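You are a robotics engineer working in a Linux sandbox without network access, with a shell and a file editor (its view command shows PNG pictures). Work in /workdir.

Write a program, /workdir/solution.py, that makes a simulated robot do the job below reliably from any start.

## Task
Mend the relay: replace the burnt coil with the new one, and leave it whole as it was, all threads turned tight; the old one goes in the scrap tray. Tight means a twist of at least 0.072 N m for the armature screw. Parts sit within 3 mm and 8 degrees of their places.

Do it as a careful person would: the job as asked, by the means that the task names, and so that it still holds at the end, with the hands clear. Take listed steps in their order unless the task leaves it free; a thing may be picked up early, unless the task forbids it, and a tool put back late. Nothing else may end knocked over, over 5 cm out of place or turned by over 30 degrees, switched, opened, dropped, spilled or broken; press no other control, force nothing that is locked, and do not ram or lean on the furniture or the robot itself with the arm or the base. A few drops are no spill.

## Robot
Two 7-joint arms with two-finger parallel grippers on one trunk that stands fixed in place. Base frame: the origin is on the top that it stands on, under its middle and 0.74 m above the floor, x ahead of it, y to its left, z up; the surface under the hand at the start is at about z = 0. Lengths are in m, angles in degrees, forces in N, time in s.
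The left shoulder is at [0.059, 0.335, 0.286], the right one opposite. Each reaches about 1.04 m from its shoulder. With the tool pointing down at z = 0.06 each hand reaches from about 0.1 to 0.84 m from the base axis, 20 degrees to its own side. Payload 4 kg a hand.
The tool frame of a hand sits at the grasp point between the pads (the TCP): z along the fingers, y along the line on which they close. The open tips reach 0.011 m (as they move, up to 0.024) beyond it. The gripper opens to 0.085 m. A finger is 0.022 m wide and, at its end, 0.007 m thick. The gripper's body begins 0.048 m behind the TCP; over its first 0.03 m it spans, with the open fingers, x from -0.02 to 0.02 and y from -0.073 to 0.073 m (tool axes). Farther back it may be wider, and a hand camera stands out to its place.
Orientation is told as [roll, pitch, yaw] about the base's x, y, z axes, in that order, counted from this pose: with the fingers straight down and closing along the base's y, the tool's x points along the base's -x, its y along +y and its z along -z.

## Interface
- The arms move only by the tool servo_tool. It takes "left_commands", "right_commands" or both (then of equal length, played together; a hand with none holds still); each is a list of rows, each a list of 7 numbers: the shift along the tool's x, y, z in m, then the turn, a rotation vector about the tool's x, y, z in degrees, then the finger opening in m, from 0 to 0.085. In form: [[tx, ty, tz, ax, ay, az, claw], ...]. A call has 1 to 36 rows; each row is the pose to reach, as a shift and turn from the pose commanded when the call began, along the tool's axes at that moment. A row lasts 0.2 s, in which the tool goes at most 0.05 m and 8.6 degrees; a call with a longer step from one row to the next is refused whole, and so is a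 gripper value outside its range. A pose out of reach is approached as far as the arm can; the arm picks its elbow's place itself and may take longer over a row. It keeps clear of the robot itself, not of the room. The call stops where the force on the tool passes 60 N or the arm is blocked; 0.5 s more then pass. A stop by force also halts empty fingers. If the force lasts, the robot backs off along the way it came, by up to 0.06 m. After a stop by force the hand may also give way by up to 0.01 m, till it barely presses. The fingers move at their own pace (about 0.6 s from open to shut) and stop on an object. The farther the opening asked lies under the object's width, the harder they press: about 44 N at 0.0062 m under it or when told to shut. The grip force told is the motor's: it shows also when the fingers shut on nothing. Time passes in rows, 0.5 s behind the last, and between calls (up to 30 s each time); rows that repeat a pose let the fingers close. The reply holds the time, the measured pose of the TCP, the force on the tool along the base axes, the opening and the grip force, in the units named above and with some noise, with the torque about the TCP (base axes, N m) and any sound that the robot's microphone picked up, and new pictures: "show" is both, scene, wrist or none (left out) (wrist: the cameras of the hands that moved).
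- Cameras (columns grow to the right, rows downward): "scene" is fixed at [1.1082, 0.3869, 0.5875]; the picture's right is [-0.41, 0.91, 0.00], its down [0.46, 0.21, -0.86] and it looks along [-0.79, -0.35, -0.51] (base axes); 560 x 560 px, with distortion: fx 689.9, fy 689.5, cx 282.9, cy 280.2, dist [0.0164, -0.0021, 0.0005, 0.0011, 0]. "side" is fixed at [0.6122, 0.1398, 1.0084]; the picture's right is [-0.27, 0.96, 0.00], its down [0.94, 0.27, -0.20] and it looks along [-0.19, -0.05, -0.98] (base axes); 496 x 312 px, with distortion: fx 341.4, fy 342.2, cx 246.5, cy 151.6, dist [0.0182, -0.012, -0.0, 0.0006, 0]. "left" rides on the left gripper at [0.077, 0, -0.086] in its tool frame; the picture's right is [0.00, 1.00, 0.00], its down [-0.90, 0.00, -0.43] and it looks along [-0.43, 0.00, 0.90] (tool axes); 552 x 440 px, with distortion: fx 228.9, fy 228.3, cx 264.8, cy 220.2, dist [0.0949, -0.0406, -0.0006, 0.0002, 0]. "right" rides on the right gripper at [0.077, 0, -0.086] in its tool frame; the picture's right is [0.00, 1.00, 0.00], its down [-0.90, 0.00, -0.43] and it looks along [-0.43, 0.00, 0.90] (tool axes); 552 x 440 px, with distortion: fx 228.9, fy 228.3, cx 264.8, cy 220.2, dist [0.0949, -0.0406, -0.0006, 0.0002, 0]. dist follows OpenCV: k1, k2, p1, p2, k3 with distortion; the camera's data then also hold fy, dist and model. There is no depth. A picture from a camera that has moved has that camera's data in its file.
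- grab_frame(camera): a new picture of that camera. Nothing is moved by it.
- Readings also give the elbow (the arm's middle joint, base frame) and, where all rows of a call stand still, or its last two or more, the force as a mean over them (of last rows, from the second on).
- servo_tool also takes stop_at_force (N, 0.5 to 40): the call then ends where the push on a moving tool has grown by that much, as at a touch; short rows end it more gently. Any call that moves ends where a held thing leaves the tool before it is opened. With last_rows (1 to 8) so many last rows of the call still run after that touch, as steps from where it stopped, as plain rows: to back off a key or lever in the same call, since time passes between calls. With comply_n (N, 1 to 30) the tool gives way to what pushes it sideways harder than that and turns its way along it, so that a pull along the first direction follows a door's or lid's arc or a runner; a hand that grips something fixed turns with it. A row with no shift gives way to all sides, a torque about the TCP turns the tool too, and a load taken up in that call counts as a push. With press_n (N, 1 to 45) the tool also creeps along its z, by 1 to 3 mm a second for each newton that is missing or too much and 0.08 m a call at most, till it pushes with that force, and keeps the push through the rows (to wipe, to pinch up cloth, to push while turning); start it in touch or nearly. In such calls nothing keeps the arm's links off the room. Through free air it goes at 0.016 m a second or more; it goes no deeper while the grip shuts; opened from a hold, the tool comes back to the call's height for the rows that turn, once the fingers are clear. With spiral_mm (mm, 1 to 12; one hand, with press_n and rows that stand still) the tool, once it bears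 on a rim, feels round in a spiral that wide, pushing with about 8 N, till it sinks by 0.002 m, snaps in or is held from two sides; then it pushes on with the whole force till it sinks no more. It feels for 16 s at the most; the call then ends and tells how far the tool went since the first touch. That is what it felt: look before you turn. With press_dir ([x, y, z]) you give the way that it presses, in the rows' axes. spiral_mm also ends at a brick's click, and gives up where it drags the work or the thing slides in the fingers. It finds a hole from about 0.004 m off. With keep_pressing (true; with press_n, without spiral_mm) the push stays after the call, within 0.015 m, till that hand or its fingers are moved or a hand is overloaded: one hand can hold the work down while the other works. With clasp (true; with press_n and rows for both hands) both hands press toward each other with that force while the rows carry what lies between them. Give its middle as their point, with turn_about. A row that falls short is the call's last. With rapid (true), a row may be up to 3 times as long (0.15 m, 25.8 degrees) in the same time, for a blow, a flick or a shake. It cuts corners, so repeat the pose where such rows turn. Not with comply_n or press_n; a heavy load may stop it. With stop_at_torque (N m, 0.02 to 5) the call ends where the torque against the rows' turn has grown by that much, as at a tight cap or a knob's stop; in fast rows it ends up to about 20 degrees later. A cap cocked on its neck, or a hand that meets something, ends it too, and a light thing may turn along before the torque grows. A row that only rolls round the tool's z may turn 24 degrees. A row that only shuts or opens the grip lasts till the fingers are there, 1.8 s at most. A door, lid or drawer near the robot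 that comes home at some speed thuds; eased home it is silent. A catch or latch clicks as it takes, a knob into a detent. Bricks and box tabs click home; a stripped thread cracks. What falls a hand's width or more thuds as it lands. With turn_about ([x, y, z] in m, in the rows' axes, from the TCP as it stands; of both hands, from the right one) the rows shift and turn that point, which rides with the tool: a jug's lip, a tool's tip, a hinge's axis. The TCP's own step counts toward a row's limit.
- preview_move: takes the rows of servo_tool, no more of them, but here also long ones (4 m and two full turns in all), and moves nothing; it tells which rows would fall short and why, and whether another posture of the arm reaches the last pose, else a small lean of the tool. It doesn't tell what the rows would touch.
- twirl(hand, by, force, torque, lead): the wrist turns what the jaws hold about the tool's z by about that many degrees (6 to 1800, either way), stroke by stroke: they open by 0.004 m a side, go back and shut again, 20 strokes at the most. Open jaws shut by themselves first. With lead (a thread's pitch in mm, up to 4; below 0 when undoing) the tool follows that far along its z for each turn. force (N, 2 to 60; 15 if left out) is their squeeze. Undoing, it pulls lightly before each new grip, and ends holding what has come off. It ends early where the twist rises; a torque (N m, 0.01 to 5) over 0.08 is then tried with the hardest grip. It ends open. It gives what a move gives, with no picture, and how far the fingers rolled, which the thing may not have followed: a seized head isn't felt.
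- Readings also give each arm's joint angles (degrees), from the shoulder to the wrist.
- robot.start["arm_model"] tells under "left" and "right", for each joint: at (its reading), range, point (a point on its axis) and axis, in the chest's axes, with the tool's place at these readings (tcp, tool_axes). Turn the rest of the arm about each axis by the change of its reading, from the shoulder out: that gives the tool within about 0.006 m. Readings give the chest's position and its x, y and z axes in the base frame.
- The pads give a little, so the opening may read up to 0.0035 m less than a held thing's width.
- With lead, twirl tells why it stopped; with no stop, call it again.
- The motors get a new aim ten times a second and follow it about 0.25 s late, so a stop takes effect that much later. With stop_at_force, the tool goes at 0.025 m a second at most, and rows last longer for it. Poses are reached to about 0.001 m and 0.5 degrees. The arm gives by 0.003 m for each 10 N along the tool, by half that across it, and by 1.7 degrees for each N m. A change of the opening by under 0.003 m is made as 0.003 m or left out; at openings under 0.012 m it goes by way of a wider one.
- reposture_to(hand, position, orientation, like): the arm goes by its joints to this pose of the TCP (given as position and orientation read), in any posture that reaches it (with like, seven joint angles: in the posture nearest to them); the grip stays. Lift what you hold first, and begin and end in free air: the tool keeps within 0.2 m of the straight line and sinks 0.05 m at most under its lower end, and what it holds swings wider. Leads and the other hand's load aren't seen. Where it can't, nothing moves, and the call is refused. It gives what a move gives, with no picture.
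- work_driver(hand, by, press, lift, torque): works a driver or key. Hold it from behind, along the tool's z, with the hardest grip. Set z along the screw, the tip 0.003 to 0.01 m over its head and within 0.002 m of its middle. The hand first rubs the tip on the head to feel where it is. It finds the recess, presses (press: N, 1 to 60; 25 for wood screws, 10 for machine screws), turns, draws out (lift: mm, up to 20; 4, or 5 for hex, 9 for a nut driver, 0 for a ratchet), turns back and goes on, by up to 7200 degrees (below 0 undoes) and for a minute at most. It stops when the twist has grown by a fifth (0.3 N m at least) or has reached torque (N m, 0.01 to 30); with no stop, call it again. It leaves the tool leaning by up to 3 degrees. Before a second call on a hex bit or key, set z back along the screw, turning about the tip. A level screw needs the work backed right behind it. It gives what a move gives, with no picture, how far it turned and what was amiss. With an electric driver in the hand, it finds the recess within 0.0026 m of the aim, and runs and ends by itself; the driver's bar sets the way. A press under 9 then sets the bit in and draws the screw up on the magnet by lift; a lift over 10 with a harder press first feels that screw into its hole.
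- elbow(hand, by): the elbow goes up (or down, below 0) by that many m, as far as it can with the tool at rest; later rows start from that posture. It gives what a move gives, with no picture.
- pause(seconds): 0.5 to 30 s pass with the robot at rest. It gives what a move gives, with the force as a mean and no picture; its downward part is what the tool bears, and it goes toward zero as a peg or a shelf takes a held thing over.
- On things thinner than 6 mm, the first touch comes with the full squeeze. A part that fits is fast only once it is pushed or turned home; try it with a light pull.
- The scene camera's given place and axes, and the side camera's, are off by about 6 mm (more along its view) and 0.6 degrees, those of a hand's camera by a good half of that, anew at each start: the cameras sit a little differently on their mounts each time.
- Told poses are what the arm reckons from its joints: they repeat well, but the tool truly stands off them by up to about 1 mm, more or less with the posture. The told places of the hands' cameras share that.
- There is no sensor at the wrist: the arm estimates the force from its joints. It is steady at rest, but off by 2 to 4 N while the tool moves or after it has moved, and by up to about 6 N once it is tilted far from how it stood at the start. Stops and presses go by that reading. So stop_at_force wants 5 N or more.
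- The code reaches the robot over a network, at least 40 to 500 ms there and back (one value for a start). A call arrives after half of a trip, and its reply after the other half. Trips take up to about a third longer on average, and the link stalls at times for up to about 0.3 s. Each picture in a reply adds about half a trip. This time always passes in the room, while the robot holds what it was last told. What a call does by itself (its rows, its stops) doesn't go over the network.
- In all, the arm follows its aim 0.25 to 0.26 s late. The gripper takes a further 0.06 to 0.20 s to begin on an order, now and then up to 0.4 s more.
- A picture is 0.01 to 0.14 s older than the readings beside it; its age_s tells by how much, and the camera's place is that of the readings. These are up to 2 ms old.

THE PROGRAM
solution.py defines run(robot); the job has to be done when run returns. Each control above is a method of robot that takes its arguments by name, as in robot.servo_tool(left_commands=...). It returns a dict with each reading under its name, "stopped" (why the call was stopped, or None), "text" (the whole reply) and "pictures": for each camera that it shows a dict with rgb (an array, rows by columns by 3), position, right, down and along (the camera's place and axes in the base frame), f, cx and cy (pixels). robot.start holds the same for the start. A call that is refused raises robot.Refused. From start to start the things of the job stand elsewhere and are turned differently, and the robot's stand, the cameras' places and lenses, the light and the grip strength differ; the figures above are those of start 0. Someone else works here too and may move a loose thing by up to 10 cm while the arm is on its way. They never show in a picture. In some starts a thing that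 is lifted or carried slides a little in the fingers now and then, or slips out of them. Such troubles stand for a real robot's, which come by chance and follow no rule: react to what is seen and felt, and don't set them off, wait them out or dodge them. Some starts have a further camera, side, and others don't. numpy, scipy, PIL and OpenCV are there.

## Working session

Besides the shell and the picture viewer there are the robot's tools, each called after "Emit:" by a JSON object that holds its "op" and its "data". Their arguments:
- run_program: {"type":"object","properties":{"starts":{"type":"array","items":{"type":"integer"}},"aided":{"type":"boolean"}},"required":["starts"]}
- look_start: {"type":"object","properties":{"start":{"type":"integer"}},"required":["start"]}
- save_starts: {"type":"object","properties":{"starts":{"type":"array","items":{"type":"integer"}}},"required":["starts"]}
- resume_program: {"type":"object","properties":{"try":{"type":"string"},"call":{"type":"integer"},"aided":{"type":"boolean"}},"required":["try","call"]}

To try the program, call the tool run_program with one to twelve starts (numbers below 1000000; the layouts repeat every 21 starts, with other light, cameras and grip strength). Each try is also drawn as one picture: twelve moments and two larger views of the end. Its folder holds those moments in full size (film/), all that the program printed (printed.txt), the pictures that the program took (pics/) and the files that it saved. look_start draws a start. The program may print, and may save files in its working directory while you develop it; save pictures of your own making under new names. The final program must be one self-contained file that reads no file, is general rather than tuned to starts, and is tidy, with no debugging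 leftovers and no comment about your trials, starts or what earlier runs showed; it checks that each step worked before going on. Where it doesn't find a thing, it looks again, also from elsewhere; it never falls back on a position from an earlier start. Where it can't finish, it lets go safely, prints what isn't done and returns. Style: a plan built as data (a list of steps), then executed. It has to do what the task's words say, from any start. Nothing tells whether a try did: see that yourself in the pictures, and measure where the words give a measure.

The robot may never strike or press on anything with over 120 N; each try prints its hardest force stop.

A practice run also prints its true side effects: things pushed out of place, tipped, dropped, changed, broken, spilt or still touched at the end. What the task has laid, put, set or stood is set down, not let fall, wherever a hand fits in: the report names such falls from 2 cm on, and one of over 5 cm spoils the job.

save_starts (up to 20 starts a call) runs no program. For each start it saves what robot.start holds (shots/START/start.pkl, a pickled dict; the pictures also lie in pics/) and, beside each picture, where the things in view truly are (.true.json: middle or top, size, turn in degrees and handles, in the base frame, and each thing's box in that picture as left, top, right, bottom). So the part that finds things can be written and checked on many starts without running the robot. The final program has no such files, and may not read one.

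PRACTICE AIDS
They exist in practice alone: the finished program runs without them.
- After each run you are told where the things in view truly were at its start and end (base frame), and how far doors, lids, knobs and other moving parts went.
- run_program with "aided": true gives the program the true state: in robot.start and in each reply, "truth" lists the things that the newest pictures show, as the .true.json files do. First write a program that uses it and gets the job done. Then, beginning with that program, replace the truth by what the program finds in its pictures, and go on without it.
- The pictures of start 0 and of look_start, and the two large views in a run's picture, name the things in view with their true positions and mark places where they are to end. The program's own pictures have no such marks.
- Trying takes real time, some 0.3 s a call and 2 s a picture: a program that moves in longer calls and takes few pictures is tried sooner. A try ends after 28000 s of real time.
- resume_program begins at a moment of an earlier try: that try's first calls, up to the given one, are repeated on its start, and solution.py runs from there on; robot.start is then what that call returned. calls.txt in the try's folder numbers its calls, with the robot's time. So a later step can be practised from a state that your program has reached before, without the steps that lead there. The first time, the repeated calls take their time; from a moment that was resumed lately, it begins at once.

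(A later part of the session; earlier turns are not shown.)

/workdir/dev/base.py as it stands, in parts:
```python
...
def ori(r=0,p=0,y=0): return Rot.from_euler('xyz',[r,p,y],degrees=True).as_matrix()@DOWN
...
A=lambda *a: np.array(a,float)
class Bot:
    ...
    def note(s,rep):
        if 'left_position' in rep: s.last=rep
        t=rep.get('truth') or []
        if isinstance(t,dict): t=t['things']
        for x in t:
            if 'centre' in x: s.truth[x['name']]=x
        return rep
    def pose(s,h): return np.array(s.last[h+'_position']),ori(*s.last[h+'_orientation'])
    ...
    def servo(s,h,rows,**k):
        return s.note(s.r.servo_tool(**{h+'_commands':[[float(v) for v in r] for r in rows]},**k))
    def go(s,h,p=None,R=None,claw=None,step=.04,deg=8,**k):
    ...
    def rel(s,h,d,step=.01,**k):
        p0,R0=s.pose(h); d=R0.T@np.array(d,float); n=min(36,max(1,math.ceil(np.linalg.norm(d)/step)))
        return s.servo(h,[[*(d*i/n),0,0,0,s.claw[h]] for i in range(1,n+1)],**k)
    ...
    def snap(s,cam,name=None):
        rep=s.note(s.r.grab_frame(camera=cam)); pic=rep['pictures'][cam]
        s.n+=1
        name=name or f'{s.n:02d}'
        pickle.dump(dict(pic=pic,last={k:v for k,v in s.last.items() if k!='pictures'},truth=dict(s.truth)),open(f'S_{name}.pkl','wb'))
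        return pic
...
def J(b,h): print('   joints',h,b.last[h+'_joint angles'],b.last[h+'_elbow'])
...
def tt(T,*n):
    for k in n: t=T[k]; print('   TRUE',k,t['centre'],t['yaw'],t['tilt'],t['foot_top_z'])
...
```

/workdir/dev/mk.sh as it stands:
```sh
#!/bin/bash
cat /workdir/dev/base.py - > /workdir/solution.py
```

```bash
cd /workdir; python3 - <<'E'
import pickle,glob,numpy as np
exec(open('dev/base.py').read())
rows=[]
for r in ('009','010','011'):
  for f in glob.glob(f'runs/{r}*/S_*.pkl'):
    d=pickle.load(open(f,'rb')); L=d['last']; t=d['truth'].get('cross screwdriver')
    if t: rows.append((L['time_s'],f[5:8],f.split('S_')[1],L['left_position'],L['left_orientation'],t['centre'],t['tilt'],np.round(ori(*L['left_orientation']).T@(np.array(t['centre'])-L['left_position']),4),L['left_gripper_width']))
for r in sorted(rows,key=lambda r:r[0])[::2]: print(*r)
E
sed -n 205,216p runs/011_start0/calls.txt
```

```text
346.9 009 a.pkl [0.4255, 0.0698, 0.248] [-0.3, 0.2, -60.0] [0.421, 0.068, 0.193] 86 [ 0.0005 -0.0045  0.055 ] 0.0289
361.0 010 loose.pkl [0.3503, 0.35, 0.299] [-0.3, -0.1, -0.3] [0.35, 0.346, 0.236] 86 [ 0.0004 -0.0037  0.063 ] 0.0292
372.0 010 sc.pkl [0.3503, 0.35, 0.299] [-0.3, -0.1, -0.3] [0.35, 0.346, 0.236] 86 [ 0.0004 -0.0037  0.063 ] 0.0292
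385.2 010 down2.pkl [0.3503, 0.35, 0.299] [-0.3, -0.1, -0.3] [0.35, 0.346, 0.236] 86 [ 0.0004 -0.0037  0.063 ] 0.0292
391.0 010 bare.pkl [0.3503, 0.35, 0.299] [-0.3, -0.1, -0.3] [0.35, 0.346, 0.236] 86 [ 0.0004 -0.0037  0.063 ] 0.0292
403.6 010 sc3.pkl [0.3503, 0.35, 0.299] [-0.3, -0.1, -0.3] [0.35, 0.346, 0.236] 86 [ 0.0004 -0.0037  0.063 ] 0.0292
421.3 010 empty.pkl [0.3504, 0.35, 0.299] [-0.3, -0.1, -0.3] [0.35, 0.346, 0.236] 86 [ 0.0005 -0.0037  0.063 ] 0.0292
429.2 010 empty3.pkl [0.3503, 0.35, 0.299] [-0.3, -0.1, -0.3] [0.35, 0.346, 0.236] 86 [ 0.0004 -0.0037  0.063 ] 0.0292
460.5 011 c1.pkl [0.3504, 0.35, 0.2992] [-0.3, -0.1, -0.3] [0.349, 0.346, 0.243] 86 [ 0.0015 -0.0037  0.0562] 0.0289
477.5 011 a0.pkl [0.3504, 0.35, 0.2992] [-0.3, -0.1, -0.3] [0.349, 0.346, 0.243] 86 [ 0.0015 -0.0037  0.0562] 0.0289
499.1 011 d0.pkl [0.4247, 0.0701, 0.2538] [0.1, 0.2, -149.9] [0.423, 0.073, 0.198] 87 [-0.0002 -0.0035  0.0558] 0.0289
205 489.2 s servo_tool
206 491.8 s servo_tool
207 495.3 s servo_tool
208 499.1 s servo_tool
209 499.6 s grab_frame
210 504.6 s servo_tool
211 513.0 s servo_tool
212 517.9 s servo_tool
213 519.0 s servo_tool
214 522.9 s servo_tool
215 531.4 s servo_tool
216 536.5 s servo_tool
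```

```bash
cd /workdir; dev/mk.sh <<'E'
def run(robot):
    b=Bot(robot); T=b.truth; L='left'; R='right'
    b.go(L,A(.35,.33,.25),ori()); b.snap(L)
    old=None
    for i in range(150):
        rep=b.note(robot.pause(seconds=2))
        p,Rm=b.pose(L); d=T['cross screwdriver']
        o=Rm.T@(A(*d['centre'])-p); h=Rm.T@(A(*d['handles'][0])-p)
        if old is None or np.abs(o-old).max()>.0011 or 'heard' in rep['text']:
            print(b.last['time_s'],o.round(4),h.round(4),d['tilt'],d['yaw'],b.last['left_gripper_width'],b.last['left_finger_force'],b.last['left_wrist_force'],'heard' in rep['text']); old=o
E
```

```text
(no output)
```

Emit:
{"op": "resume_program", "data": {"try": "006_start0", "call": 78, "aided": true}}

```text
start 0: the program ran to its end; ended at 569 s after 152 calls; force stops 0; side effects: relay driver is still touched; picture: runs/012_start0/film.png
truly, at the start (base frame, m): coil middle [0.709, 0.01, 0.029], turned -149.0 degrees; relay armature middle [0.452, 0.07, 0.084], turned -180.0 degrees; armature screw middle [0.425, 0.07, 0.077], turned -180.0 degrees; relay cover middle [0.45, 0.07, 0.06], turned -180.0 degrees; burnt coil middle [0.456, 0.07, 0.053], turned -180.0 degrees; scrap tray top [0.221, -0.025, 0.004], turned 161.0 degrees; leaflet middle [0.414, -0.254, 0.133], turned -177.0 degrees; cross screwdriver middle [0.232, 0.132, 0.015], turned 0.0 degrees; scrap tray middle [0.221, -0.025, 0.015], turned 161.0 degrees
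truly, at the end (base frame, m): coil middle [0.709, 0.01, 0.029], turned -149.0 degrees; relay armature middle [0.452, 0.07, 0.084], turned -180.0 degrees; armature screw middle [0.425, 0.07, 0.077], turned -180.0 degrees; relay cover middle [0.45, 0.22, 0.036], turned -180.0 degrees; burnt coil middle [0.456, 0.07, 0.053], turned -180.0 degrees; scrap tray top [0.221, -0.025, 0.004], turned 161.0 degrees; cross screwdriver middle [0.349, 0.325, 0.184], turned -85.0 degrees; leaflet middle [0.414, -0.254, 0.133], turned -177.0 degrees; scrap tray middle [0.221, -0.025, 0.015], turned 161.0 degrees
129.8 [ 0.0003 -0.004   0.0659] [0.0003 0.0001 0.0089] 87 -87.0 0.0296 43.6 [1.2, -0.2, 1.0] False
```

```bash
cd /workdir; cat >> dev/base.py <<'E'
class Watch:
    def __init__(s,b,name='cross screwdriver',h='left'): s.b=b; s.old=None; s.name=name; s.h=h
    def __call__(s,tag,force=False):
        b=s.b; p,Rm=b.pose(s.h); d=b.truth[s.name]; o=Rm.T@(A(*d['centre'])-p); sc=b.truth['armature screw']
        if force or s.old is None or np.abs(o-s.old).max()>.0013 or 'heard' in b.last['text']:
            L=b.last; h=s.h
            print(tag,L['time_s'],'off',(o*1000).round(1),d['tilt'],'z',p[2],'yaw',L[h+'_orientation'][2],'w',L[h+'_gripper_width'],'F',L[h+'_wrist_force'],'Tz',L[h+'_wrist_torque'][2],'scr',sc['centre'][2],sc['yaw'],[l for l in L['text'].split('\n') if l.startswith('heard')] or ''); s.old=o
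E
dev/mk.sh <<'E'
def run(robot):
    b=Bot(robot); T=b.truth; L='left'; R='right'; W=Watch(b); W('start')
    for i in range(6):
        b.go(L,A(.425,.07,.30),ori()); W('up')
        b.go(L,A(.35,.3,.30),ori()); W('out')
        b.servo(L,[[0,0,0,0,0,-22.5*k,0] for k in range(1,9)]); W('rot')
        b.servo(L,[[0,0,0,0,0,22.5*k,0] for k in range(1,9)]); W('rot')
        b.go(L,A(.425,.07,.30),ori()); W('in')
        b.go(L,A(.425,.07,.265),ori()); W('down')
    W('phase b',1)
    for i in range(10):
        b.go(L,A(.425,.07,.255),ori(0,0,-60)); W('go')
        b.rel(L,A(0,0,-.012),step=.0007,stop_at_force=5); W('touch',1)
        b.servo(L,[[0,0,0,0,0,0,0]]*10,press_n=6); W('press')
        b.rel(L,A(0,0,.006)); W('lift')
E
```

```text
(no output)
```

Emit:
{"op": "resume_program", "data": {"try": "006_start0", "call": 78, "aided": true}}

```text
start 0: the program ran to its end; ended at 315 s after 76 calls; force stops 0; side effects: none; picture: runs/013_start0/film.png
truly, at the start (base frame, m): coil middle [0.709, 0.01, 0.029], turned -149.0 degrees; relay armature middle [0.452, 0.07, 0.084], turned -180.0 degrees; armature screw middle [0.425, 0.07, 0.077], turned -180.0 degrees; relay cover middle [0.45, 0.07, 0.06], turned -180.0 degrees; burnt coil middle [0.456, 0.07, 0.053], turned -180.0 degrees; scrap tray top [0.221, -0.025, 0.004], turned 161.0 degrees; leaflet middle [0.414, -0.254, 0.133], turned -177.0 degrees; cross screwdriver middle [0.232, 0.132, 0.015], turned 0.0 degrees; scrap tray middle [0.221, -0.025, 0.015], turned 161.0 degrees
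truly, at the end (base frame, m): coil middle [0.709, 0.01, 0.029], turned -149.0 degrees; relay armature middle [0.452, 0.07, 0.084], turned -180.0 degrees; armature screw middle [0.425, 0.07, 0.077], turned -180.0 degrees; relay cover middle [0.451, 0.211, 0.036], turned 177.0 degrees; burnt coil middle [0.456, 0.07, 0.053], turned -180.0 degrees; scrap tray top [0.221, -0.025, 0.004], turned 161.0 degrees; scrap tray middle [0.221, -0.025, 0.015], turned 161.0 degrees; leaflet middle [0.414, -0.254, 0.133], turned -177.0 degrees; cross screwdriver middle [0.453, 0.353, 0.008], turned -65.0 degrees; kitting board middle [0.726, 0.061, 0.008], turned 160.0 degrees
8 off [230.6 165.2 235.3] 157 z 0.2428 yaw -60.1 w 0.0 F [-0.3, 1.0, 0.8] Tz 0.01 scr 0.077 -180.0 
press 264.7 off [230.6 166.1 219.2] 157 z 0.227 yaw -60.2 w 0.0 F [1.5, -0.2, 0.2] Tz -0.01 scr 0.077 -180.0 
lift 265.9 off [231.2 166.1 225.9] 157 z 0.2338 yaw -60.1 w 0.0 F [1.2, 0.3, 0.1] Tz -0.09 scr 0.077 -180.0 
go 267.0 off [229.7 166.1 247.2] 157 z 0.255 yaw -60.1 w 0.0 F [0.3, -1.0, -0.7] Tz 0.01 scr 0.077 -180.0 
touch 271.5 off [230.6 165.2 235.6] 157 z 0.2431 yaw -60.1 w 0.0 F [0.4, -0.6, 0.3] Tz 0.01 scr 0.077 -180.0 
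press 274.5 off [230.  165.8 219.9] 157 z 0.2277 yaw -60.1 w 0.0 F [3.1, -0.2, 0.4] Tz -0.1 scr 0.077 -180.0 
lift 275.6 off [230.6 165.3 226.7] 157 z 0.2346 yaw -60.1 w 0.0 F [1.7, 0.0, 0.6] Tz -0.16 scr 0.077 -180.0 
go 276.8 off [230.4 166.5 247.3] 157 z 0.2548 yaw -60.1 w 0.0 F [2.2, -0.1, 0.9] Tz -0.07 scr 0.077 -180.0 
touch 281.3 off [230.6 165.2 234.8] 157 z 0.2423 yaw -60.1 w 0.0 F [3.5, 0.5, -1.1] Tz 0.06 scr 0.077 -180.0 
press 284.2 off [230.9 166.1 219.7] 157 z 0.2272 yaw -60.1 w 0.0 F [2.0, 2.5, 1.7] Tz -0.05 scr 0.077 -180.0 
lift 285.4 off [231.3 165.9 226.1] 157 z 0.234 yaw -60.1 w 0.0 F [1.2, -1.8, 0.0] Tz -0.07 scr 0.077 -180.0 
go 286.6 off [230.6 166.1 246.3] 157 z 0.2544 yaw -59.8 w 0.0 F [1.5, -0.7, 1.0] Tz 0.02 scr 0.077 -180.0 
touch 291.3 off [230.5 165.8 235. ] 157 z 0.2431 yaw -59.8 w 0.0 F [2.3, -1.0, 0.5] Tz -0.06 scr 0.077 -180.0 
press 294.2 off [230.5 166.3 221.3] 157 z 0.2294 yaw -59.8 w 0.0 F [2.1, 0.1, 2.1] Tz -0.16 scr 0.077 -180.0 
lift 295.3 off [230.5 166.  227.5] 157 z 0.2356 yaw -59.8 w 0.0 F [3.2, -1.0, 0.5] Tz -0.16 scr 0.077 -180.0 
go 296.5 off [230.9 165.6 247. ] 157 z 0.2548 yaw -59.8 w 0.0 F [1.9, 1.7, 1.2] Tz 0.0 scr 0.077 -180.0 
touch 301.1 off [231.2 165.4 235. ] 157 z 0.2428 yaw -59.8 w 0.0 F [0.2, 1.2, 2.6] Tz 0.06 scr 0.077 -180.0 
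press 304.0 off [231.1 166.3 220.4] 157 z 0.2285 yaw -59.8 w 0.0 F [0.9, 0.2, 2.1] Tz -0.09 scr 0.077 -180.0 
lift 305.1 off [231.4 165.5 226.1] 157 z 0.2343 yaw -59.8 w 0.0 F [1.1, 0.5, 1.9] Tz -0.07 scr 0.077 -180.0 
go 306.2 off [231.1 166.5 247.7] 157 z 0.2555 yaw -60.2 w 0.0 F [1.5, -0.3, 0.1] Tz -0.17 scr 0.077 -180.0 
touch 310.8 off [230.3 165.9 235.7] 157 z 0.2431 yaw -60.2 w 0.0 F [2.8, -0.9, 0.9] Tz -0.1 scr 0.077 -180.0 
press 313.7 off [230.6 165.8 221.6] 157 z 0.229 yaw -60.2 w 0.0 F [1.4, 0.6, 1.2] Tz -0.07 scr 0.077 -180.0 
lift 314.9 off [230.6 165.8 227.8] 157 z 0.2352 yaw -60.2 w 0.0 F [2.7, -1.1, 0.3] Tz -0.12 scr 0.077 -180.0
```

```bash
cd /workdir; head -9 runs/013_start0/printed.txt | cut -c1-170; sed -n 79,100p runs/013_start0/calls.txt | tr '\n' ';'
```

```text
start 123.0 off [ 0.3 -3.6 65.7] 87 z 0.2587 yaw 0.0 w 0.0296 F [1.4, -0.5, -0.7] Tz 0.1 scr 0.077 -180.0 
out 157.9 off [-18.8  81.3 246.8] 92 z 0.3006 yaw -0.2 w 0.0 F [0.4, 0.5, 0.4] Tz -0.04 scr 0.077 -180.0 ['heard: thud']
rot 161.9 off [  86.2 -104.   292.5] 157 z 0.3005 yaw -180.0 w 0.0 F [0.8, -0.5, 2.4] Tz -0.08 scr 0.077 -180.0 
rot 165.6 off [-84.3 105.2 292.8] 157 z 0.3005 yaw -0.3 w 0.0 F [2.2, 0.6, 2.0] Tz -0.04 scr 0.077 -180.0 
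in 168.3 off [-27.9 280.9 291.8] 157 z 0.2988 yaw 0.1 w 0.0 F [1.7, 0.9, 2.1] Tz 0.01 scr 0.077 -180.0 
down 169.5 off [-30.4 282.5 256.7] 157 z 0.2649 yaw 0.0 w 0.0 F [1.3, -0.4, 1.1] Tz 0.05 scr 0.077 -180.0 
up 171.3 off [-27.7 283.1 292.7] 157 z 0.2997 yaw 0.1 w 0.0 F [1.7, -0.4, -0.4] Tz -0.07 scr 0.077 -180.0 
out 173.7 off [-102.2   52.5  291.2] 157 z 0.2992 yaw 0.0 w 0.0 F [1.7, 0.8, 0.6] Tz -0.09 scr 0.077 -180.0 
rot 177.1 off [100.9 -53.3 292.4] 157 z 0.3001 yaw -179.8 w 0.0 F [1.4, 0.9, 0.2] Tz 0.13 scr 0.077 -180.0 
79 124.5 s servo_tool;80 127.6 s servo_tool;81 130.9 s servo_tool;82 134.5 s servo_tool;83 137.7 s servo_tool;84 138.8 s servo_tool;85 139.9 s servo_tool;86 143.3 s servo_tool;87 147.0 s servo_tool;88 151.1 s servo_tool;89 153.6 s servo_tool;90 154.8 s servo_tool;91 155.9 s servo_tool;92 157.9 s servo_tool;93 161.9 s servo_tool;94 165.6 s servo_tool;95 168.3 s servo_tool;96 169.5 s servo_tool;97 171.3 s servo_tool;98 173.7 s servo_tool;99 177.1 s servo_tool;100 180.9 s servo_tool;
```

```bash
cd /workdir; dev/mk.sh <<'E'
def run(robot):
    b=Bot(robot); T=b.truth; L='left'; R='right'; W=Watch(b); W('start')
    b.go(L,A(.425,.07,.256),ori(0,0,-60)); 
    # undo 3 strokes, then redo in small steps
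    def back(a):
        z=b.pose(L)[0][2]; n=int(abs(a)/22.5+.99)
        b.servo(L,[[0,0,-.003,0,0,0,0],[0,0,-.006,0,0,0,0]]); W('lift')
        b.servo(L,[[0,0,0,0,0,a*k/n,0] for k in range(1,n+1)]); W('back')
        b.go(L,A(.425,.07,z+.004),ori(0,0,round(b.last['left_orientation'][2]/10)*10)); W('go')
    for i in range(2):
        b.rel(L,A(0,0,-.008),step=.0007,stop_at_force=5); W('touch',1)
        b.servo(L,[[0,0,0,0,0,0,0]]*2+[[0,0,0,0,0,-15*k,0] for k in range(1,19)],press_n=6); W('undo',1)
        if i==0: back(270)
    for i in range(2):
        for j in range(9):
            b.servo(L,[[0,0,0,0,0,5*k,0] for k in range(1,7)],press_n=8); W('tight',1)
            if b.pose(L)[0][2]<.243: return
        back(-270)
        b.rel(L,A(0,0,-.008),step=.0007,stop_at_force=5); W('touch',1)
    for j in range(6):
        b.servo(L,[[0,0,0,0,0,5*k,0] for k in range(1,7)],press_n=8); W('tight',1)
        if b.pose(L)[0][2]<.243: return
E
```

```text
(no output)
```

Emit:
{"op": "resume_program", "data": {"try": "006_start0", "call": 78, "aided": true}}

```text
start 0: the program ran to its end; ended at 228 s after 40 calls; force stops 0; side effects: relay driver is still touched; picture: runs/014_start0/film.png
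truly, at the start (base frame, m): coil middle [0.709, 0.01, 0.029], turned -149.0 degrees; relay armature middle [0.452, 0.07, 0.084], turned -180.0 degrees; armature screw middle [0.425, 0.07, 0.077], turned -180.0 degrees; relay cover middle [0.45, 0.07, 0.06], turned -180.0 degrees; burnt coil middle [0.456, 0.07, 0.053], turned -180.0 degrees; scrap tray top [0.221, -0.025, 0.004], turned 161.0 degrees; leaflet middle [0.414, -0.254, 0.133], turned -177.0 degrees; cross screwdriver middle [0.232, 0.132, 0.015], turned 0.0 degrees; scrap tray middle [0.221, -0.025, 0.015], turned 161.0 degrees
truly, at the end (base frame, m): coil middle [0.709, 0.01, 0.029], turned -149.0 degrees; relay armature middle [0.452, 0.07, 0.083], turned 180.0 degrees; armature screw middle [0.425, 0.07, 0.077], turned -30.0 degrees; relay cover middle [0.45, 0.22, 0.036], turned -180.0 degrees; burnt coil middle [0.456, 0.07, 0.053], turned -180.0 degrees; scrap tray top [0.221, -0.025, 0.004], turned 161.0 degrees; cross screwdriver middle [0.429, 0.068, 0.183], turned -49.0 degrees; leaflet middle [0.414, -0.254, 0.133], turned -177.0 degrees; scrap tray middle [0.221, -0.025, 0.015], turned 161.0 degrees; kitting board middle [0.726, 0.061, 0.008], turned 160.0 degrees
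[1.4, 0.2, 7.7] Tz -0.12 scr 0.078 156.0 
tight 169.2 off [-0.  -3.5 65.4] 87 z 0.2494 yaw 30.2 w 0.0292 F [0.2, 0.3, 5.5] Tz 0.01 scr 0.078 126.0 
tight 171.3 off [ 0.2 -3.9 65.4] 87 z 0.2494 yaw 0.0 w 0.0292 F [1.7, -0.7, 4.3] Tz -0.04 scr 0.078 96.0 
tight 173.5 off [ 0.2 -4.7 65.4] 87 z 0.2494 yaw -30.2 w 0.0292 F [1.8, -0.5, 6.8] Tz -0.07 scr 0.078 66.0 
tight 175.6 off [-0.  -3.9 65.4] 87 z 0.2494 yaw -60.1 w 0.0292 F [3.0, 1.4, 7.5] Tz -0.14 scr 0.078 36.0 
back 181.4 off [-0.1 -2.5 64.9] 87 z 0.2519 yaw -150.1 w 0.0292 F [0.8, 0.6, 0.5] Tz 0.0 scr 0.078 36.0 
touch 184.9 off [-0.6 -2.5 65.4] 87 z 0.2504 yaw -149.8 w 0.0292 F [2.4, 0.3, 2.7] Tz 0.0 scr 0.078 36.0 
tight 187.1 off [-0.3 -3.  64.7] 87 z 0.2487 yaw 179.8 w 0.0292 F [1.8, 2.1, 8.7] Tz 0.02 scr 0.078 11.0 
tight 189.3 off [ 0.3 -2.9 64.6] 87 z 0.2486 yaw 150.0 w 0.0292 F [1.5, 0.2, 6.4] Tz -0.01 scr 0.078 -19.0 
tight 191.5 off [ 1.  -2.9 64.6] 87 z 0.2486 yaw 120.1 w 0.0292 F [-0.3, 0.9, 7.6] Tz -0.04 scr 0.078 -49.0 
tight 193.7 off [ 0.5 -4.3 64.5] 87 z 0.2485 yaw 89.7 w 0.0292 F [1.1, 2.7, 7.4] Tz 0.06 scr 0.078 -79.0 
tight 196.1 off [ 0.4 -4.6 64.3] 87 z 0.2483 yaw 60.0 w 0.0292 F [0.1, 3.0, 9.6] Tz -0.04 scr 0.078 -109.0 
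tight 198.2 off [-0.3 -5.  65.5] 87 z 0.2485 yaw 29.9 w 0.0292 F [0.4, 0.0, 7.5] Tz 0.08 scr 0.078 -138.0 
tight 200.3 off [-0.9 -4.5 65.3] 87 z 0.2483 yaw 0.0 w 0.0292 F [1.4, 1.8, 7.7] Tz 0.04 scr 0.078 -168.0 
tight 202.4 off [-1.3 -4.4 65.3] 87 z 0.2483 yaw -29.7 w 0.0292 F [1.2, 3.0, 4.9] Tz 0.19 scr 0.077 164.0 
tight 204.5 off [-0.4 -3.8 65.6] 87 z 0.2486 yaw -59.2 w 0.0292 F [-0.1, 1.1, 7.1] Tz 0.24 scr 0.077 135.0 
back 210.5 off [-1.2 -2.2 65.2] 87 z 0.2512 yaw -149.9 w 0.0292 F [3.1, -1.0, -1.5] Tz -0.06 scr 0.077 135.0 
touch 214.8 off [-1.4 -2.4 64.6] 87 z 0.2486 yaw -149.8 w 0.0292 F [2.3, 0.2, 2.8] Tz 0.1 scr 0.077 134.0 
tight 217.1 off [-0.6 -2.7 64.5] 87 z 0.2485 yaw -178.9 w 0.0292 F [1.7, 1.2, 6.5] Tz 0.53 scr 0.077 105.0 
tight 219.2 off [ 0.8 -2.9 64.5] 87 z 0.2485 yaw 151.4 w 0.0292 F [0.0, 0.1, 7.1] Tz 0.6 scr 0.077 76.0 
tight 221.4 off [ 0.8 -3.4 65.4] 87 z 0.2484 yaw 122.1 w 0.0292 F [2.7, 0.0, 7.4] Tz 1.0 scr 0.077 47.0 
tight 223.6 off [ 0.5 -4.  65.3] 87 z 0.2483 yaw 92.4 w 0.0292 F [1.7, -0.9, 9.6] Tz 1.21 scr 0.077 19.0 
tight 225.8 off [-0.5 -3.9 65.2] 87 z 0.2482 yaw 63.0 w 0.0296 F [0.4, -0.2, 6.3] Tz 1.51 scr 0.077 -10.0 
tight 227.9 off [-1.6 -4.4 64.7] 87 z 0.2477 yaw 32.9 w 0.0314 F [0.7, -0.7, 8.3] Tz 1.47 scr 0.077 -30.0
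```

```bash
cd /workdir; head -14 runs/014_start0/printed.txt | cut -c1-170
```

```text
start 123.0 off [ 0.3 -3.6 65.7] 87 z 0.2587 yaw 0.0 w 0.0296 F [1.4, -0.5, -0.7] Tz 0.1 scr 0.077 -180.0 
touch 129.1 off [ 0.3 -4.4 65.9] 87 z 0.2499 yaw -59.7 w 0.0296 F [1.8, -1.3, 3.8] Tz 0.11 scr 0.077 -180.0 
undo 137.4 off [-0.5 -3.1 65. ] 87 z 0.249 yaw -149.6 w 0.0296 F [2.9, 1.1, 6.2] Tz -0.23 scr 0.078 33.0 
back 143.9 off [-0.  -4.8 65.6] 87 z 0.2526 yaw -59.8 w 0.0292 F [-0.4, 0.8, -0.9] Tz 0.01 scr 0.078 33.0 
touch 147.8 off [ 0.3 -4.2 65.4] 87 z 0.2494 yaw -60.1 w 0.0292 F [2.1, -0.9, 1.5] Tz -0.06 scr 0.078 36.0 
undo 156.3 off [-0.6 -3.1 65.6] 87 z 0.2496 yaw -150.2 w 0.0292 F [0.6, 1.5, 6.2] Tz -0.1 scr 0.079 -54.0 
tight 158.4 off [-0.4 -2.8 65.4] 86 z 0.2494 yaw 180.0 w 0.0292 F [0.3, 0.1, 6.5] Tz 0.04 scr 0.078 -84.0 
tight 160.5 off [ 0.1 -3.6 65.4] 86 z 0.2494 yaw 150.0 w 0.0292 F [0.9, 0.6, 8.3] Tz 0.01 scr 0.078 -114.0 
tight 162.7 off [ 0.4 -3.  65.4] 86 z 0.2494 yaw 120.2 w 0.0292 F [1.4, 0.4, 8.9] Tz 0.0 scr 0.078 -144.0 
tight 164.9 off [ 0.5 -3.  65.4] 86 z 0.2494 yaw 90.1 w 0.0292 F [1.5, -0.2, 9.4] Tz -0.07 scr 0.078 -174.0 
tight 167.1 off [ 0.2 -3.4 65.4] 87 z 0.2494 yaw 60.0 w 0.0292 F [1.4, 0.2, 7.7] Tz -0.12 scr 0.078 156.0 
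tight 169.2 off [-0.  -3.5 65.4] 87 z 0.2494 yaw 30.2 w 0.0292 F [0.2, 0.3, 5.5] Tz 0.01 scr 0.078 126.0 
tight 171.3 off [ 0.2 -3.9 65.4] 87 z 0.2494 yaw 0.0 w 0.0292 F [1.7, -0.7, 4.3] Tz -0.04 scr 0.078 96.0 
tight 173.5 off [ 0.2 -4.7 65.4] 87 z 0.2494 yaw -30.2 w 0.0292 F [1.8, -0.5, 6.8] Tz -0.07 scr 0.078 66.0 
```

```bash
cd /workdir; dev/mk.sh <<'E'
def run(robot):
    b=Bot(robot); T=b.truth; L='left'; R='right'; W=Watch(b); W('start'); tt(T,'armature screw','relay armature')
    def back(a):
        z=b.pose(L)[0][2]; n=int(abs(a)/22.5+.99)
        b.servo(L,[[0,0,-.003,0,0,0,0],[0,0,-.006,0,0,0,0]]); W('lift')
        b.servo(L,[[0,0,0,0,0,a*k/n,0] for k in range(1,n+1)]); W('back')
        b.go(L,A(.425,.07,z+.004),ori(0,0,round(b.last['left_orientation'][2]/10)*10)); W('go')
    b.rel(L,A(0,0,-.014),step=.0007,stop_at_force=5); W('touch',1)
    for i in range(4):
        for j in range(3):
            b.servo(L,[[0,0,0,0,0,15*k,0] for k in range(1,7)],press_n=6); W('tight',1)
            if b.pose(L)[0][2]<.235: return
        back(-270)
        b.rel(L,A(0,0,-.008),step=.0007,stop_at_force=5); W('touch',1)
    tt(T,'armature screw','relay armature')
E
```

```text
(no output)
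```

Emit:
{"op": "resume_program", "data": {"try": "011_start0", "call": 209, "aided": true}}

```text
start 0: the program ran to its end; ended at 587 s after 29 calls; force stops 0; side effects: relay driver is still touched; picture: runs/015_start0/film.png
truly, at the start (base frame, m): coil middle [0.709, 0.01, 0.029], turned -149.0 degrees; relay armature middle [0.452, 0.07, 0.084], turned -180.0 degrees; armature screw middle [0.425, 0.07, 0.077], turned -180.0 degrees; relay cover middle [0.45, 0.07, 0.06], turned -180.0 degrees; burnt coil middle [0.456, 0.07, 0.053], turned -180.0 degrees; scrap tray top [0.221, -0.025, 0.004], turned 161.0 degrees; leaflet middle [0.414, -0.254, 0.133], turned -177.0 degrees; cross screwdriver middle [0.232, 0.132, 0.015], turned 0.0 degrees; scrap tray middle [0.221, -0.025, 0.015], turned 161.0 degrees
truly, at the end (base frame, m): coil middle [0.456, 0.07, 0.053], turned -180.0 degrees; relay armature middle [0.452, 0.07, 0.084], turned 180.0 degrees; armature screw middle [0.425, 0.07, 0.081], turned 123.0 degrees; relay cover middle [0.45, 0.22, 0.036], turned -180.0 degrees; burnt coil middle [0.222, -0.024, 0.025], turned -180.0 degrees; scrap tray top [0.221, -0.025, 0.004], turned 161.0 degrees; cross screwdriver middle [0.421, 0.074, 0.186], turned 127.0 degrees; leaflet middle [0.414, -0.254, 0.133], turned -177.0 degrees; scrap tray middle [0.221, -0.025, 0.015], turned 161.0 degrees; kitting board middle [0.726, 0.061, 0.008], turned 160.0 degrees
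 39.0 0 [0.076, 0.089]
   TRUE relay armature [0.452, 0.07, 0.084] 180.0 0 [0.077, 0.09]
touch 505.5 off [-0.4 -3.1 52.7] 87 z 0.2407 yaw -149.6 w 0.0289 F [0.8, -0.8, 2.2] Tz -0.03 scr 0.082 39.0 
tight 508.8 off [ 0.4 -3.5 52.6] 86 z 0.2406 yaw 120.4 w 0.0289 F [1.6, -0.2, 5.0] Tz -0.12 scr 0.082 -49.0 
tight 512.0 off [ 0.  -3.6 52.6] 87 z 0.2406 yaw 30.1 w 0.0289 F [1.4, -2.2, 5.6] Tz 0.03 scr 0.082 -136.0 
tight 515.3 off [-0.2 -3.9 52.5] 87 z 0.2405 yaw -59.6 w 0.0289 F [1.9, -1.4, 4.7] Tz -0.03 scr 0.082 135.0 
go 523.0 off [-0.8 -2.6 52.8] 87 z 0.2448 yaw -149.9 w 0.0289 F [1.8, -0.4, 0.9] Tz -0.16 scr 0.082 134.0 
touch 525.9 off [-0.3 -2.4 52.1] 87 z 0.2411 yaw -149.9 w 0.0289 F [1.8, 1.0, 1.2] Tz -0.13 scr 0.082 133.0 
tight 529.1 off [ 1.  -3.5 52. ] 87 z 0.241 yaw 120.1 w 0.0289 F [1.3, 1.1, 7.4] Tz -0.13 scr 0.082 114.0 
tight 532.5 off [-0.1 -4.3 52.7] 87 z 0.2397 yaw 30.1 w 0.0289 F [1.5, -0.1, 6.6] Tz -0.04 scr 0.081 39.0 
tight 535.9 off [-0.6 -5.3 55.6] 85 z 0.2476 yaw -60.1 w 0.0296 F [0.4, -0.8, 0.1] Tz -0.03 scr 0.081 -57.0 
back 541.8 off [-1.1 -3.3 55.6] 86 z 0.2536 yaw -150.1 w 0.0296 F [1.7, -0.2, -0.9] Tz -0.02 scr 0.081 -57.0 
touch 546.5 off [-1.3 -3.5 55.9] 85 z 0.2459 yaw -149.6 w 0.0296 F [2.2, 0.6, 1.6] Tz -0.03 scr 0.081 -57.0 
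tight 549.8 off [ 0.1 -4.7 55.5] 86 z 0.2455 yaw 120.3 w 0.0296 F [0.7, 0.6, 3.6] Tz -0.08 scr 0.081 -88.0 
tight 553.1 off [-0.9 -5.5 55.1] 87 z 0.2452 yaw 30.4 w 0.0296 F [0.9, 2.0, 5.0] Tz 0.06 scr 0.081 -149.0 
tight 556.4 off [-0.2 -4.4 56.4] 87 z 0.2464 yaw -59.8 w 0.0296 F [2.4, 0.2, -0.7] Tz -0.07 scr 0.081 -168.0 
back 562.7 off [-0.  -2.8 55.8] 87 z 0.2508 yaw -149.7 w 0.0292 F [2.6, 0.0, 0.1] Tz -0.09 scr 0.081 -167.0 
touch 566.7 off [ 0.  -2.3 55.5] 87 z 0.2455 yaw -149.8 w 0.0292 F [3.3, -0.3, 0.9] Tz -0.07 scr 0.081 -167.0 
tight 570.0 off [ 1.2 -4.1 55.6] 86 z 0.2456 yaw 119.7 w 0.0292 F [1.3, 2.1, 4.6] Tz -0.12 scr 0.081 -172.0 
tight 573.2 off [-0.2 -4.7 55.6] 87 z 0.2436 yaw 29.8 w 0.0292 F [0.4, 1.2, 4.0] Tz -0.15 scr 0.081 174.0 
tight 576.7 off [-1.4 -6.  58. ] 85 z 0.249 yaw -60.2 w 0.03 F [2.6, -0.3, 0.7] Tz -0.14 scr 0.081 123.0 
back 582.7 off [-1.5 -4.1 58.6] 85 z 0.2556 yaw -150.2 w 0.03 F [1.3, -0.3, -0.7] Tz -0.02 scr 0.081 123.0 
touch 587.1 off [-1.2 -4.2 57.9] 85 z 0.2439 yaw -149.9 w 0.03 F [-0.2, -0.7, -1.5] Tz -0.17 scr 0.081 123.0 
   TRUE armature screw [0.425, 0.07, 0.081] 123.0 0 [0.074, 0.087]
   TRUE relay armature [0.452, 0.07, 0.084] 180.0 0 [0.077, 0.09]
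```

```bash
cd /workdir; dev/mk.sh <<'E'
def run(robot):
    b=Bot(robot); L='left'
    b.go('right',A(.3,-.3,.45))
    b.go(L,A(.425,.07,.25),ori(0,0,0)); J(b,L)
    def turn(a):
        t=b.last['time_s']
        b.servo(L,[[0,0,0,0,0,a*k/3,.085] for k in range(1,4)]); Ls=b.last
        print(round(Ls['time_s']-t,1),Ls['left_position'],Ls['left_orientation'],Ls['left_joint angles'],Ls['left_elbow'],Ls['left_wrist_force'][2],Ls['left_wrist_torque'][2])
    turn(45)
    for i in range(7): turn(-45)
    for i in range(7): turn(45)
    for i in range(3): turn(-45)
E
```

```text
(no output)
```

Emit:
{"op": "run_program", "data": {"starts": [0], "aided": true}}

```text
start 0: the program ran to its end; ended at 33 s after 20 calls; force stops 0; side effects: none; picture: runs/016_start0/film.png
truly, at the start (base frame, m): coil middle [0.709, 0.01, 0.029], turned -149.0 degrees; relay armature middle [0.452, 0.07, 0.084], turned -180.0 degrees; armature screw middle [0.425, 0.07, 0.077], turned -180.0 degrees; relay cover middle [0.45, 0.07, 0.06], turned -180.0 degrees; burnt coil middle [0.456, 0.07, 0.053], turned -180.0 degrees; scrap tray top [0.221, -0.025, 0.004], turned 161.0 degrees; leaflet middle [0.414, -0.254, 0.133], turned -177.0 degrees; cross screwdriver middle [0.232, 0.132, 0.015], turned 0.0 degrees; scrap tray middle [0.221, -0.025, 0.015], turned 161.0 degrees
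truly, at the end (base frame, m): coil middle [0.709, 0.01, 0.029], turned -149.0 degrees; relay armature middle [0.452, 0.07, 0.084], turned -180.0 degrees; armature screw middle [0.425, 0.07, 0.077], turned -180.0 degrees; relay cover middle [0.45, 0.07, 0.06], turned -180.0 degrees; burnt coil middle [0.456, 0.07, 0.053], turned -180.0 degrees; scrap tray top [0.221, -0.025, 0.004], turned 161.0 degrees; cross screwdriver middle [0.232, 0.132, 0.015], turned 0.0 degrees; scrap tray middle [0.221, -0.025, 0.015], turned 161.0 degrees; leaflet middle [0.414, -0.254, 0.133], turned -177.0 degrees; kitting board middle [0.726, 0.061, 0.008], turned 160.0 degrees
   joints left [10.6, 26.7, -37.5, 88.8, 17.0, 70.5, 129.4] [0.2429, 0.3029, 0.6639]
1.5 [0.4253, 0.07, 0.2501] [0.1, -0.3, -45.3] [-5.4, 40.2, -72.7, 88.8, 39.0, 79.6, 154.9] [0.325, 0.365, 0.6112] 2.0 -0.06
1.6 [0.4256, 0.0698, 0.2505] [-0.1, -0.1, 0.2] [10.4, 26.4, -37.5, 89.0, 16.8, 70.1, 129.2] [0.2422, 0.304, 0.664] 0.8 -0.08
1.5 [0.4253, 0.0697, 0.2502] [0.1, 0.2, 45.4] [33.9, 22.0, -1.9, 89.7, 0.6, 68.4, 98.8] [0.194, 0.247, 0.676] 0.8 -0.01
1.7 [0.4249, 0.0695, 0.2497] [-0.3, 0.1, 90.3] [58.3, 23.3, 33.2, 91.2, -13.4, 69.2, 67.2] [0.1551, 0.1889, 0.6711] 1.1 -0.14
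1.7 [0.4252, 0.0697, 0.2501] [0.1, 0.1, 135.3] [73.3, 29.7, 59.3, 91.5, -26.4, 74.0, 34.8] [0.129, 0.128, 0.649] 1.7 -0.1
1.5 [0.4252, 0.0698, 0.2499] [0.0, 0.2, 180.0] [79.0, 35.5, 72.7, 91.7, -34.4, 78.4, -2.2] [0.1169, 0.0871, 0.6252] 0.3 0.08
1.6 [0.4257, 0.0702, 0.2505] [0.0, -0.1, -134.8] [81.6, 43.8, 86.2, 91.5, -43.8, 86.4, -38.5] [0.1139, 0.0392, 0.585] 0.9 -0.07
1.7 [0.4251, 0.0693, 0.25] [0.0, -0.1, -89.8] [81.9, 52.2, 97.2, 91.6, -51.9, 94.8, -76.3] [0.12, -0.001, 0.539] 0.9 -0.07
1.5 [0.4256, 0.0701, 0.2502] [-0.1, 0.3, -135.2] [76.2, 32.1, 65.3, 91.3, -29.5, 75.9, -51.6] [0.124, 0.1101, 0.6391] 1.4 -0.07
1.6 [0.4255, 0.0698, 0.2507] [-0.1, -0.1, 179.8] [55.7, 23.1, 29.5, 90.5, -11.8, 69.7, -23.8] [0.1601, 0.1949, 0.672] 0.8 -0.09
1.5 [0.4259, 0.0703, 0.2507] [-0.3, -0.1, 135.0] [31.6, 22.1, -5.4, 89.6, 2.5, 68.4, 7.4] [0.1971, 0.2521, 0.6761] 1.0 -0.13
1.6 [0.4258, 0.0706, 0.2503] [-0.3, -0.2, 89.7] [8.3, 27.4, -41.2, 88.9, 19.1, 70.8, 37.6] [0.249, 0.309, 0.6611] 0.5 0.02
1.7 [0.4261, 0.0702, 0.2504] [-0.3, 0.1, 44.9] [-2.4, 35.1, -62.8, 88.7, 31.9, 75.6, 71.0] [0.2969, 0.3492, 0.6331] 0.5 0.0
1.6 [0.4253, 0.0705, 0.2496] [-0.2, 0.0, 0.1] [-6.2, 42.3, -75.9, 88.7, 41.3, 81.4, 107.5] [0.3362, 0.3701, 0.601] 0.8 -0.07
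1.6 [0.4256, 0.0703, 0.2497] [0.0, -0.3, -45.2] [-7.2, 52.9, -91.2, 88.7, 53.1, 91.5, 142.6] [0.3881, 0.383, 0.5449] -1.1 -0.04
1.7 [0.4253, 0.0701, 0.2501] [-0.1, -0.2, 0.3] [-0.9, 33.5, -59.3, 88.8, 29.6, 74.5, 117.6] [0.2869, 0.342, 0.6401] -1.1 -0.15
1.6 [0.4253, 0.0709, 0.2493] [0.0, 0.2, 45.5] [18.9, 23.8, -23.5, 89.5, 9.7, 68.7, 90.4] [0.221, 0.281, 0.672] 1.8 -0.05
1.5 [0.4252, 0.07, 0.2499] [0.1, -0.2, 90.2] [43.3, 21.9, 11.3, 90.1, -4.4, 68.5, 58.6] [0.1793, 0.2261, 0.6761] 0.2 -0.04
```

```bash
cd /workdir; dev/mk.sh <<'E'
def run(robot):
    b=Bot(robot); T=b.truth; L='left'; R='right'; W=Watch(b); W('start')
    LO,HI=20,200
    b.go(L,A(.425,.07,.256),ori(0,0,LO)); 
    z=.25
    def stroke(sign,rate):
        nonlocal z
        y0,y1=(LO,HI) if sign<0 else (HI,LO)
        b.go(L,A(.425,.07,z+.004),ori(0,0,y0)); W('go')
        b.rel(L,A(0,0,-.008),step=.0007,stop_at_force=5); W('touch'); zt=b.pose(L)[0][2]; s0=T['armature screw']['yaw']
        n=int(180/rate)
        b.servo(L,[[0,0,0,0,0,0,0]]*2+[[0,0,0,0,0,sign*180*k/n,0] for k in range(1,n+1)],press_n=6); W('turn')
        z=b.pose(L)[0][2]
        print(sign,round(zt,4),z,'d',(T['armature screw']['yaw']-s0)%360,T['armature screw']['centre'][2],b.last['left_wrist_force'][2],b.last['left_wrist_torque'][2],b.last['left_joint angles'][2::4])
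        b.servo(L,[[0,0,-.003,0,0,0,0]]+[[0,0,-.006,0,0,0,0]]*2+[[0,0,-.006,0,0,-sign*22.5*k,0] for k in range(1,9)]); W('back')
    for i in range(15):
        stroke(-1,10)
        if z<.24: return
    b.go(L,A(.425,.07,z+.006),ori(0,0,110))
    for i in range(16):
        stroke(1,10)
        if z<.24 or b.last['left_wrist_torque'][2]>.3: return
E
```

```text
(no output)
```

Emit:
{"op": "resume_program", "data": {"try": "006_start0", "call": 78, "aided": true}}

```text
start 0: the program ran to its end; ended at 515 s after 110 calls; force stops 0; side effects: relay driver is still touched; picture: runs/017_start0/film.png
truly, at the start (base frame, m): coil middle [0.709, 0.01, 0.029], turned -149.0 degrees; relay armature middle [0.452, 0.07, 0.084], turned -180.0 degrees; armature screw middle [0.425, 0.07, 0.077], turned -180.0 degrees; relay cover middle [0.45, 0.07, 0.06], turned -180.0 degrees; burnt coil middle [0.456, 0.07, 0.053], turned -180.0 degrees; scrap tray top [0.221, -0.025, 0.004], turned 161.0 degrees; leaflet middle [0.414, -0.254, 0.133], turned -177.0 degrees; cross screwdriver middle [0.232, 0.132, 0.015], turned 0.0 degrees; scrap tray middle [0.221, -0.025, 0.015], turned 161.0 degrees
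truly, at the end (base frame, m): coil middle [0.709, 0.01, 0.029], turned -149.0 degrees; relay armature middle [0.452, 0.07, 0.084], turned -180.0 degrees; armature screw middle [0.425, 0.07, 0.079], turned -59.0 degrees; relay cover middle [0.45, 0.22, 0.036], turned -180.0 degrees; burnt coil middle [0.456, 0.07, 0.053], turned -180.0 degrees; scrap tray top [0.221, -0.025, 0.004], turned 161.0 degrees; cross screwdriver middle [0.424, 0.073, 0.189], turned 122.0 degrees; leaflet middle [0.414, -0.254, 0.133], turned -177.0 degrees; scrap tray middle [0.221, -0.025, 0.015], turned 161.0 degrees; kitting board middle [0.726, 0.061, 0.008], turned 160.0 degrees
[-0.1 -2.3 60.8] 87 z 0.2528 yaw -160.1 w 0.0292 F [0.5, -1.5, 0.3] Tz -0.04 scr 0.081 120.0 
turn 398.4 off [ 0.4 -4.9 60.9] 87 z 0.2479 yaw 20.0 w 0.0292 F [1.1, 1.4, 4.1] Tz -0.13 scr 0.081 28.0 
1 0.2513 0.2479 d 268.0 0.081 4.1 -0.13 [36.6, 139.1]
back 402.7 off [-0.4 -2.  61. ] 87 z 0.252 yaw -159.8 w 0.0292 F [2.5, -1.2, -0.5] Tz 0.01 scr 0.081 28.0 
turn 412.6 off [-0.1 -4.9 60.5] 87 z 0.2475 yaw 19.9 w 0.0292 F [1.3, -0.8, 5.1] Tz -0.06 scr 0.081 -150.0 
1 0.2484 0.2475 d 182.0 0.081 5.1 -0.06 [40.0, 140.8]
back 416.9 off [-0.4 -2.8 60.5] 87 z 0.2505 yaw -160.3 w 0.0292 F [1.8, -0.2, 0.1] Tz 0.07 scr 0.081 -150.0 
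turn 426.7 off [ 0.3 -4.8 61.1] 87 z 0.2471 yaw 20.0 w 0.0292 F [1.1, 1.5, 4.6] Tz -0.1 scr 0.08 32.0 
1 0.2494 0.2471 d 182.0 0.08 4.6 -0.1 [41.9, 141.6]
back 431.0 off [-0.8 -2.2 60.7] 87 z 0.2517 yaw -159.5 w 0.0292 F [0.5, -0.9, -0.7] Tz -0.08 scr 0.08 32.0 
turn 440.6 off [ 0.3 -5.2 60.8] 87 z 0.2468 yaw 19.5 w 0.0292 F [1.5, 1.4, 4.4] Tz 0.08 scr 0.08 -147.0 
1 0.2481 0.2468 d 182.0 0.08 4.4 0.08 [38.0, 140.3]
back 444.9 off [-0.8 -2.4 61.4] 87 z 0.2514 yaw -160.1 w 0.0292 F [0.5, -1.7, -0.7] Tz -0.05 scr 0.08 -147.0 
turn 454.2 off [-0.  -5.1 60.6] 87 z 0.2466 yaw 19.5 w 0.0292 F [1.0, 1.7, 6.9] Tz 0.13 scr 0.08 120.0 
1 0.2496 0.2466 d 267.0 0.08 6.9 0.13 [34.7, 138.9]
back 458.4 off [-0.  -2.  61.1] 87 z 0.2501 yaw -160.2 w 0.0292 F [2.2, 0.8, -0.9] Tz -0.01 scr 0.08 120.0 
turn 468.2 off [-0.5 -5.  60.9] 87 z 0.2459 yaw 19.7 w 0.0292 F [0.9, -0.8, 7.3] Tz -0.03 scr 0.079 -59.0 
1 0.2463 0.2459 d 181.0 0.079 7.3 -0.03 [39.7, 141.0]
back 472.6 off [-0.7 -2.4 60.9] 87 z 0.2509 yaw -160.0 w 0.0292 F [1.1, 0.9, 1.8] Tz -0.1 scr 0.079 -59.0 
turn 481.7 off [ 0.4 -4.9 60.9] 87 z 0.2469 yaw 19.9 w 0.0292 F [-0.3, 1.5, 6.3] Tz -0.08 scr 0.079 -161.0 
1 0.249 0.2469 d 258.0 0.079 6.3 -0.08 [41.7, 141.6]
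back 486.0 off [-1.1 -2.8 59.2] 87 z 0.2512 yaw -160.1 w 0.0292 F [1.7, 0.7, -0.6] Tz -0.18 scr 0.079 -161.0 
turn 495.9 off [-0.1 -4.6 59.1] 87 z 0.2441 yaw 19.9 w 0.0292 F [1.0, 1.0, 6.7] Tz -0.18 scr 0.079 117.0 
1 0.2471 0.2441 d 278.0 0.079 6.7 -0.18 [38.2, 139.9]
back 500.2 off [ 0.5 -2.5 54. ] 87 z 0.248 yaw -160.1 w 0.0289 F [1.8, 1.3, -1.4] Tz -0.16 scr 0.079 117.0 
turn 510.7 off [ 0.  -5.5 54.7] 87 z 0.2387 yaw 20.0 w 0.0289 F [1.9, 0.1, 5.5] Tz -0.13 scr 0.079 -59.0 
1 0.2408 0.2387 d 184.0 0.079 5.5 -0.13 [36.5, 139.6]
back 515.0 off [-0.3 -2.3 54.5] 87 z 0.2435 yaw -159.8 w 0.0289 F [1.1, 1.4, 0.4] Tz -0.04 scr 0.079 -59.0
```

```bash
cd /workdir; head -12 runs/017_start0/printed.txt | cut -c1-170
```

```text
start 123.0 off [ 0.3 -3.6 65.7] 87 z 0.2587 yaw 0.0 w 0.0296 F [1.4, -0.5, -0.7] Tz 0.1 scr 0.077 -180.0 
turn 135.2 off [-1.1 -3.7 64.6] 87 z 0.2486 yaw -160.0 w 0.0296 F [0.6, 0.7, 6.1] Tz 0.07 scr 0.078 -67.0 
-1 0.2499 0.2486 d 113.0 0.078 6.1 0.07 [-26.0, -65.9]
back 139.7 off [ 0.9 -3.8 65.2] 86 z 0.2532 yaw 20.0 w 0.0296 F [1.2, -0.2, 0.0] Tz -0.03 scr 0.078 -66.0 
-1 0.2491 0.2492 d 179.0 0.078 5.6 -0.05 [-34.0, -69.3]
turn 163.9 off [-0.5 -2.8 65.4] 86 z 0.2494 yaw -160.1 w 0.0296 F [0.2, 1.4, 5.2] Tz -0.01 scr 0.079 -67.0 
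-1 0.2506 0.2494 d 179.0 0.079 5.2 -0.01 [-40.8, -72.5]
-1 0.2498 0.2501 d 180.0 0.079 5.3 0.11 [-40.7, -72.4]
-1 0.2503 0.2504 d 180.0 0.079 4.3 0.03 [-40.7, -72.4]
back 196.7 off [ 0.9 -3.5 65.9] 86 z 0.2539 yaw 20.0 w 0.0292 F [2.0, -1.2, -1.0] Tz 0.07 scr 0.079 -67.0 
-1 0.2508 0.2509 d 180.0 0.08 4.5 -0.01 [-40.1, -72.4]
-1 0.251 0.251 d 180.0 0.08 6.6 -0.01 [-40.1, -71.8]
```

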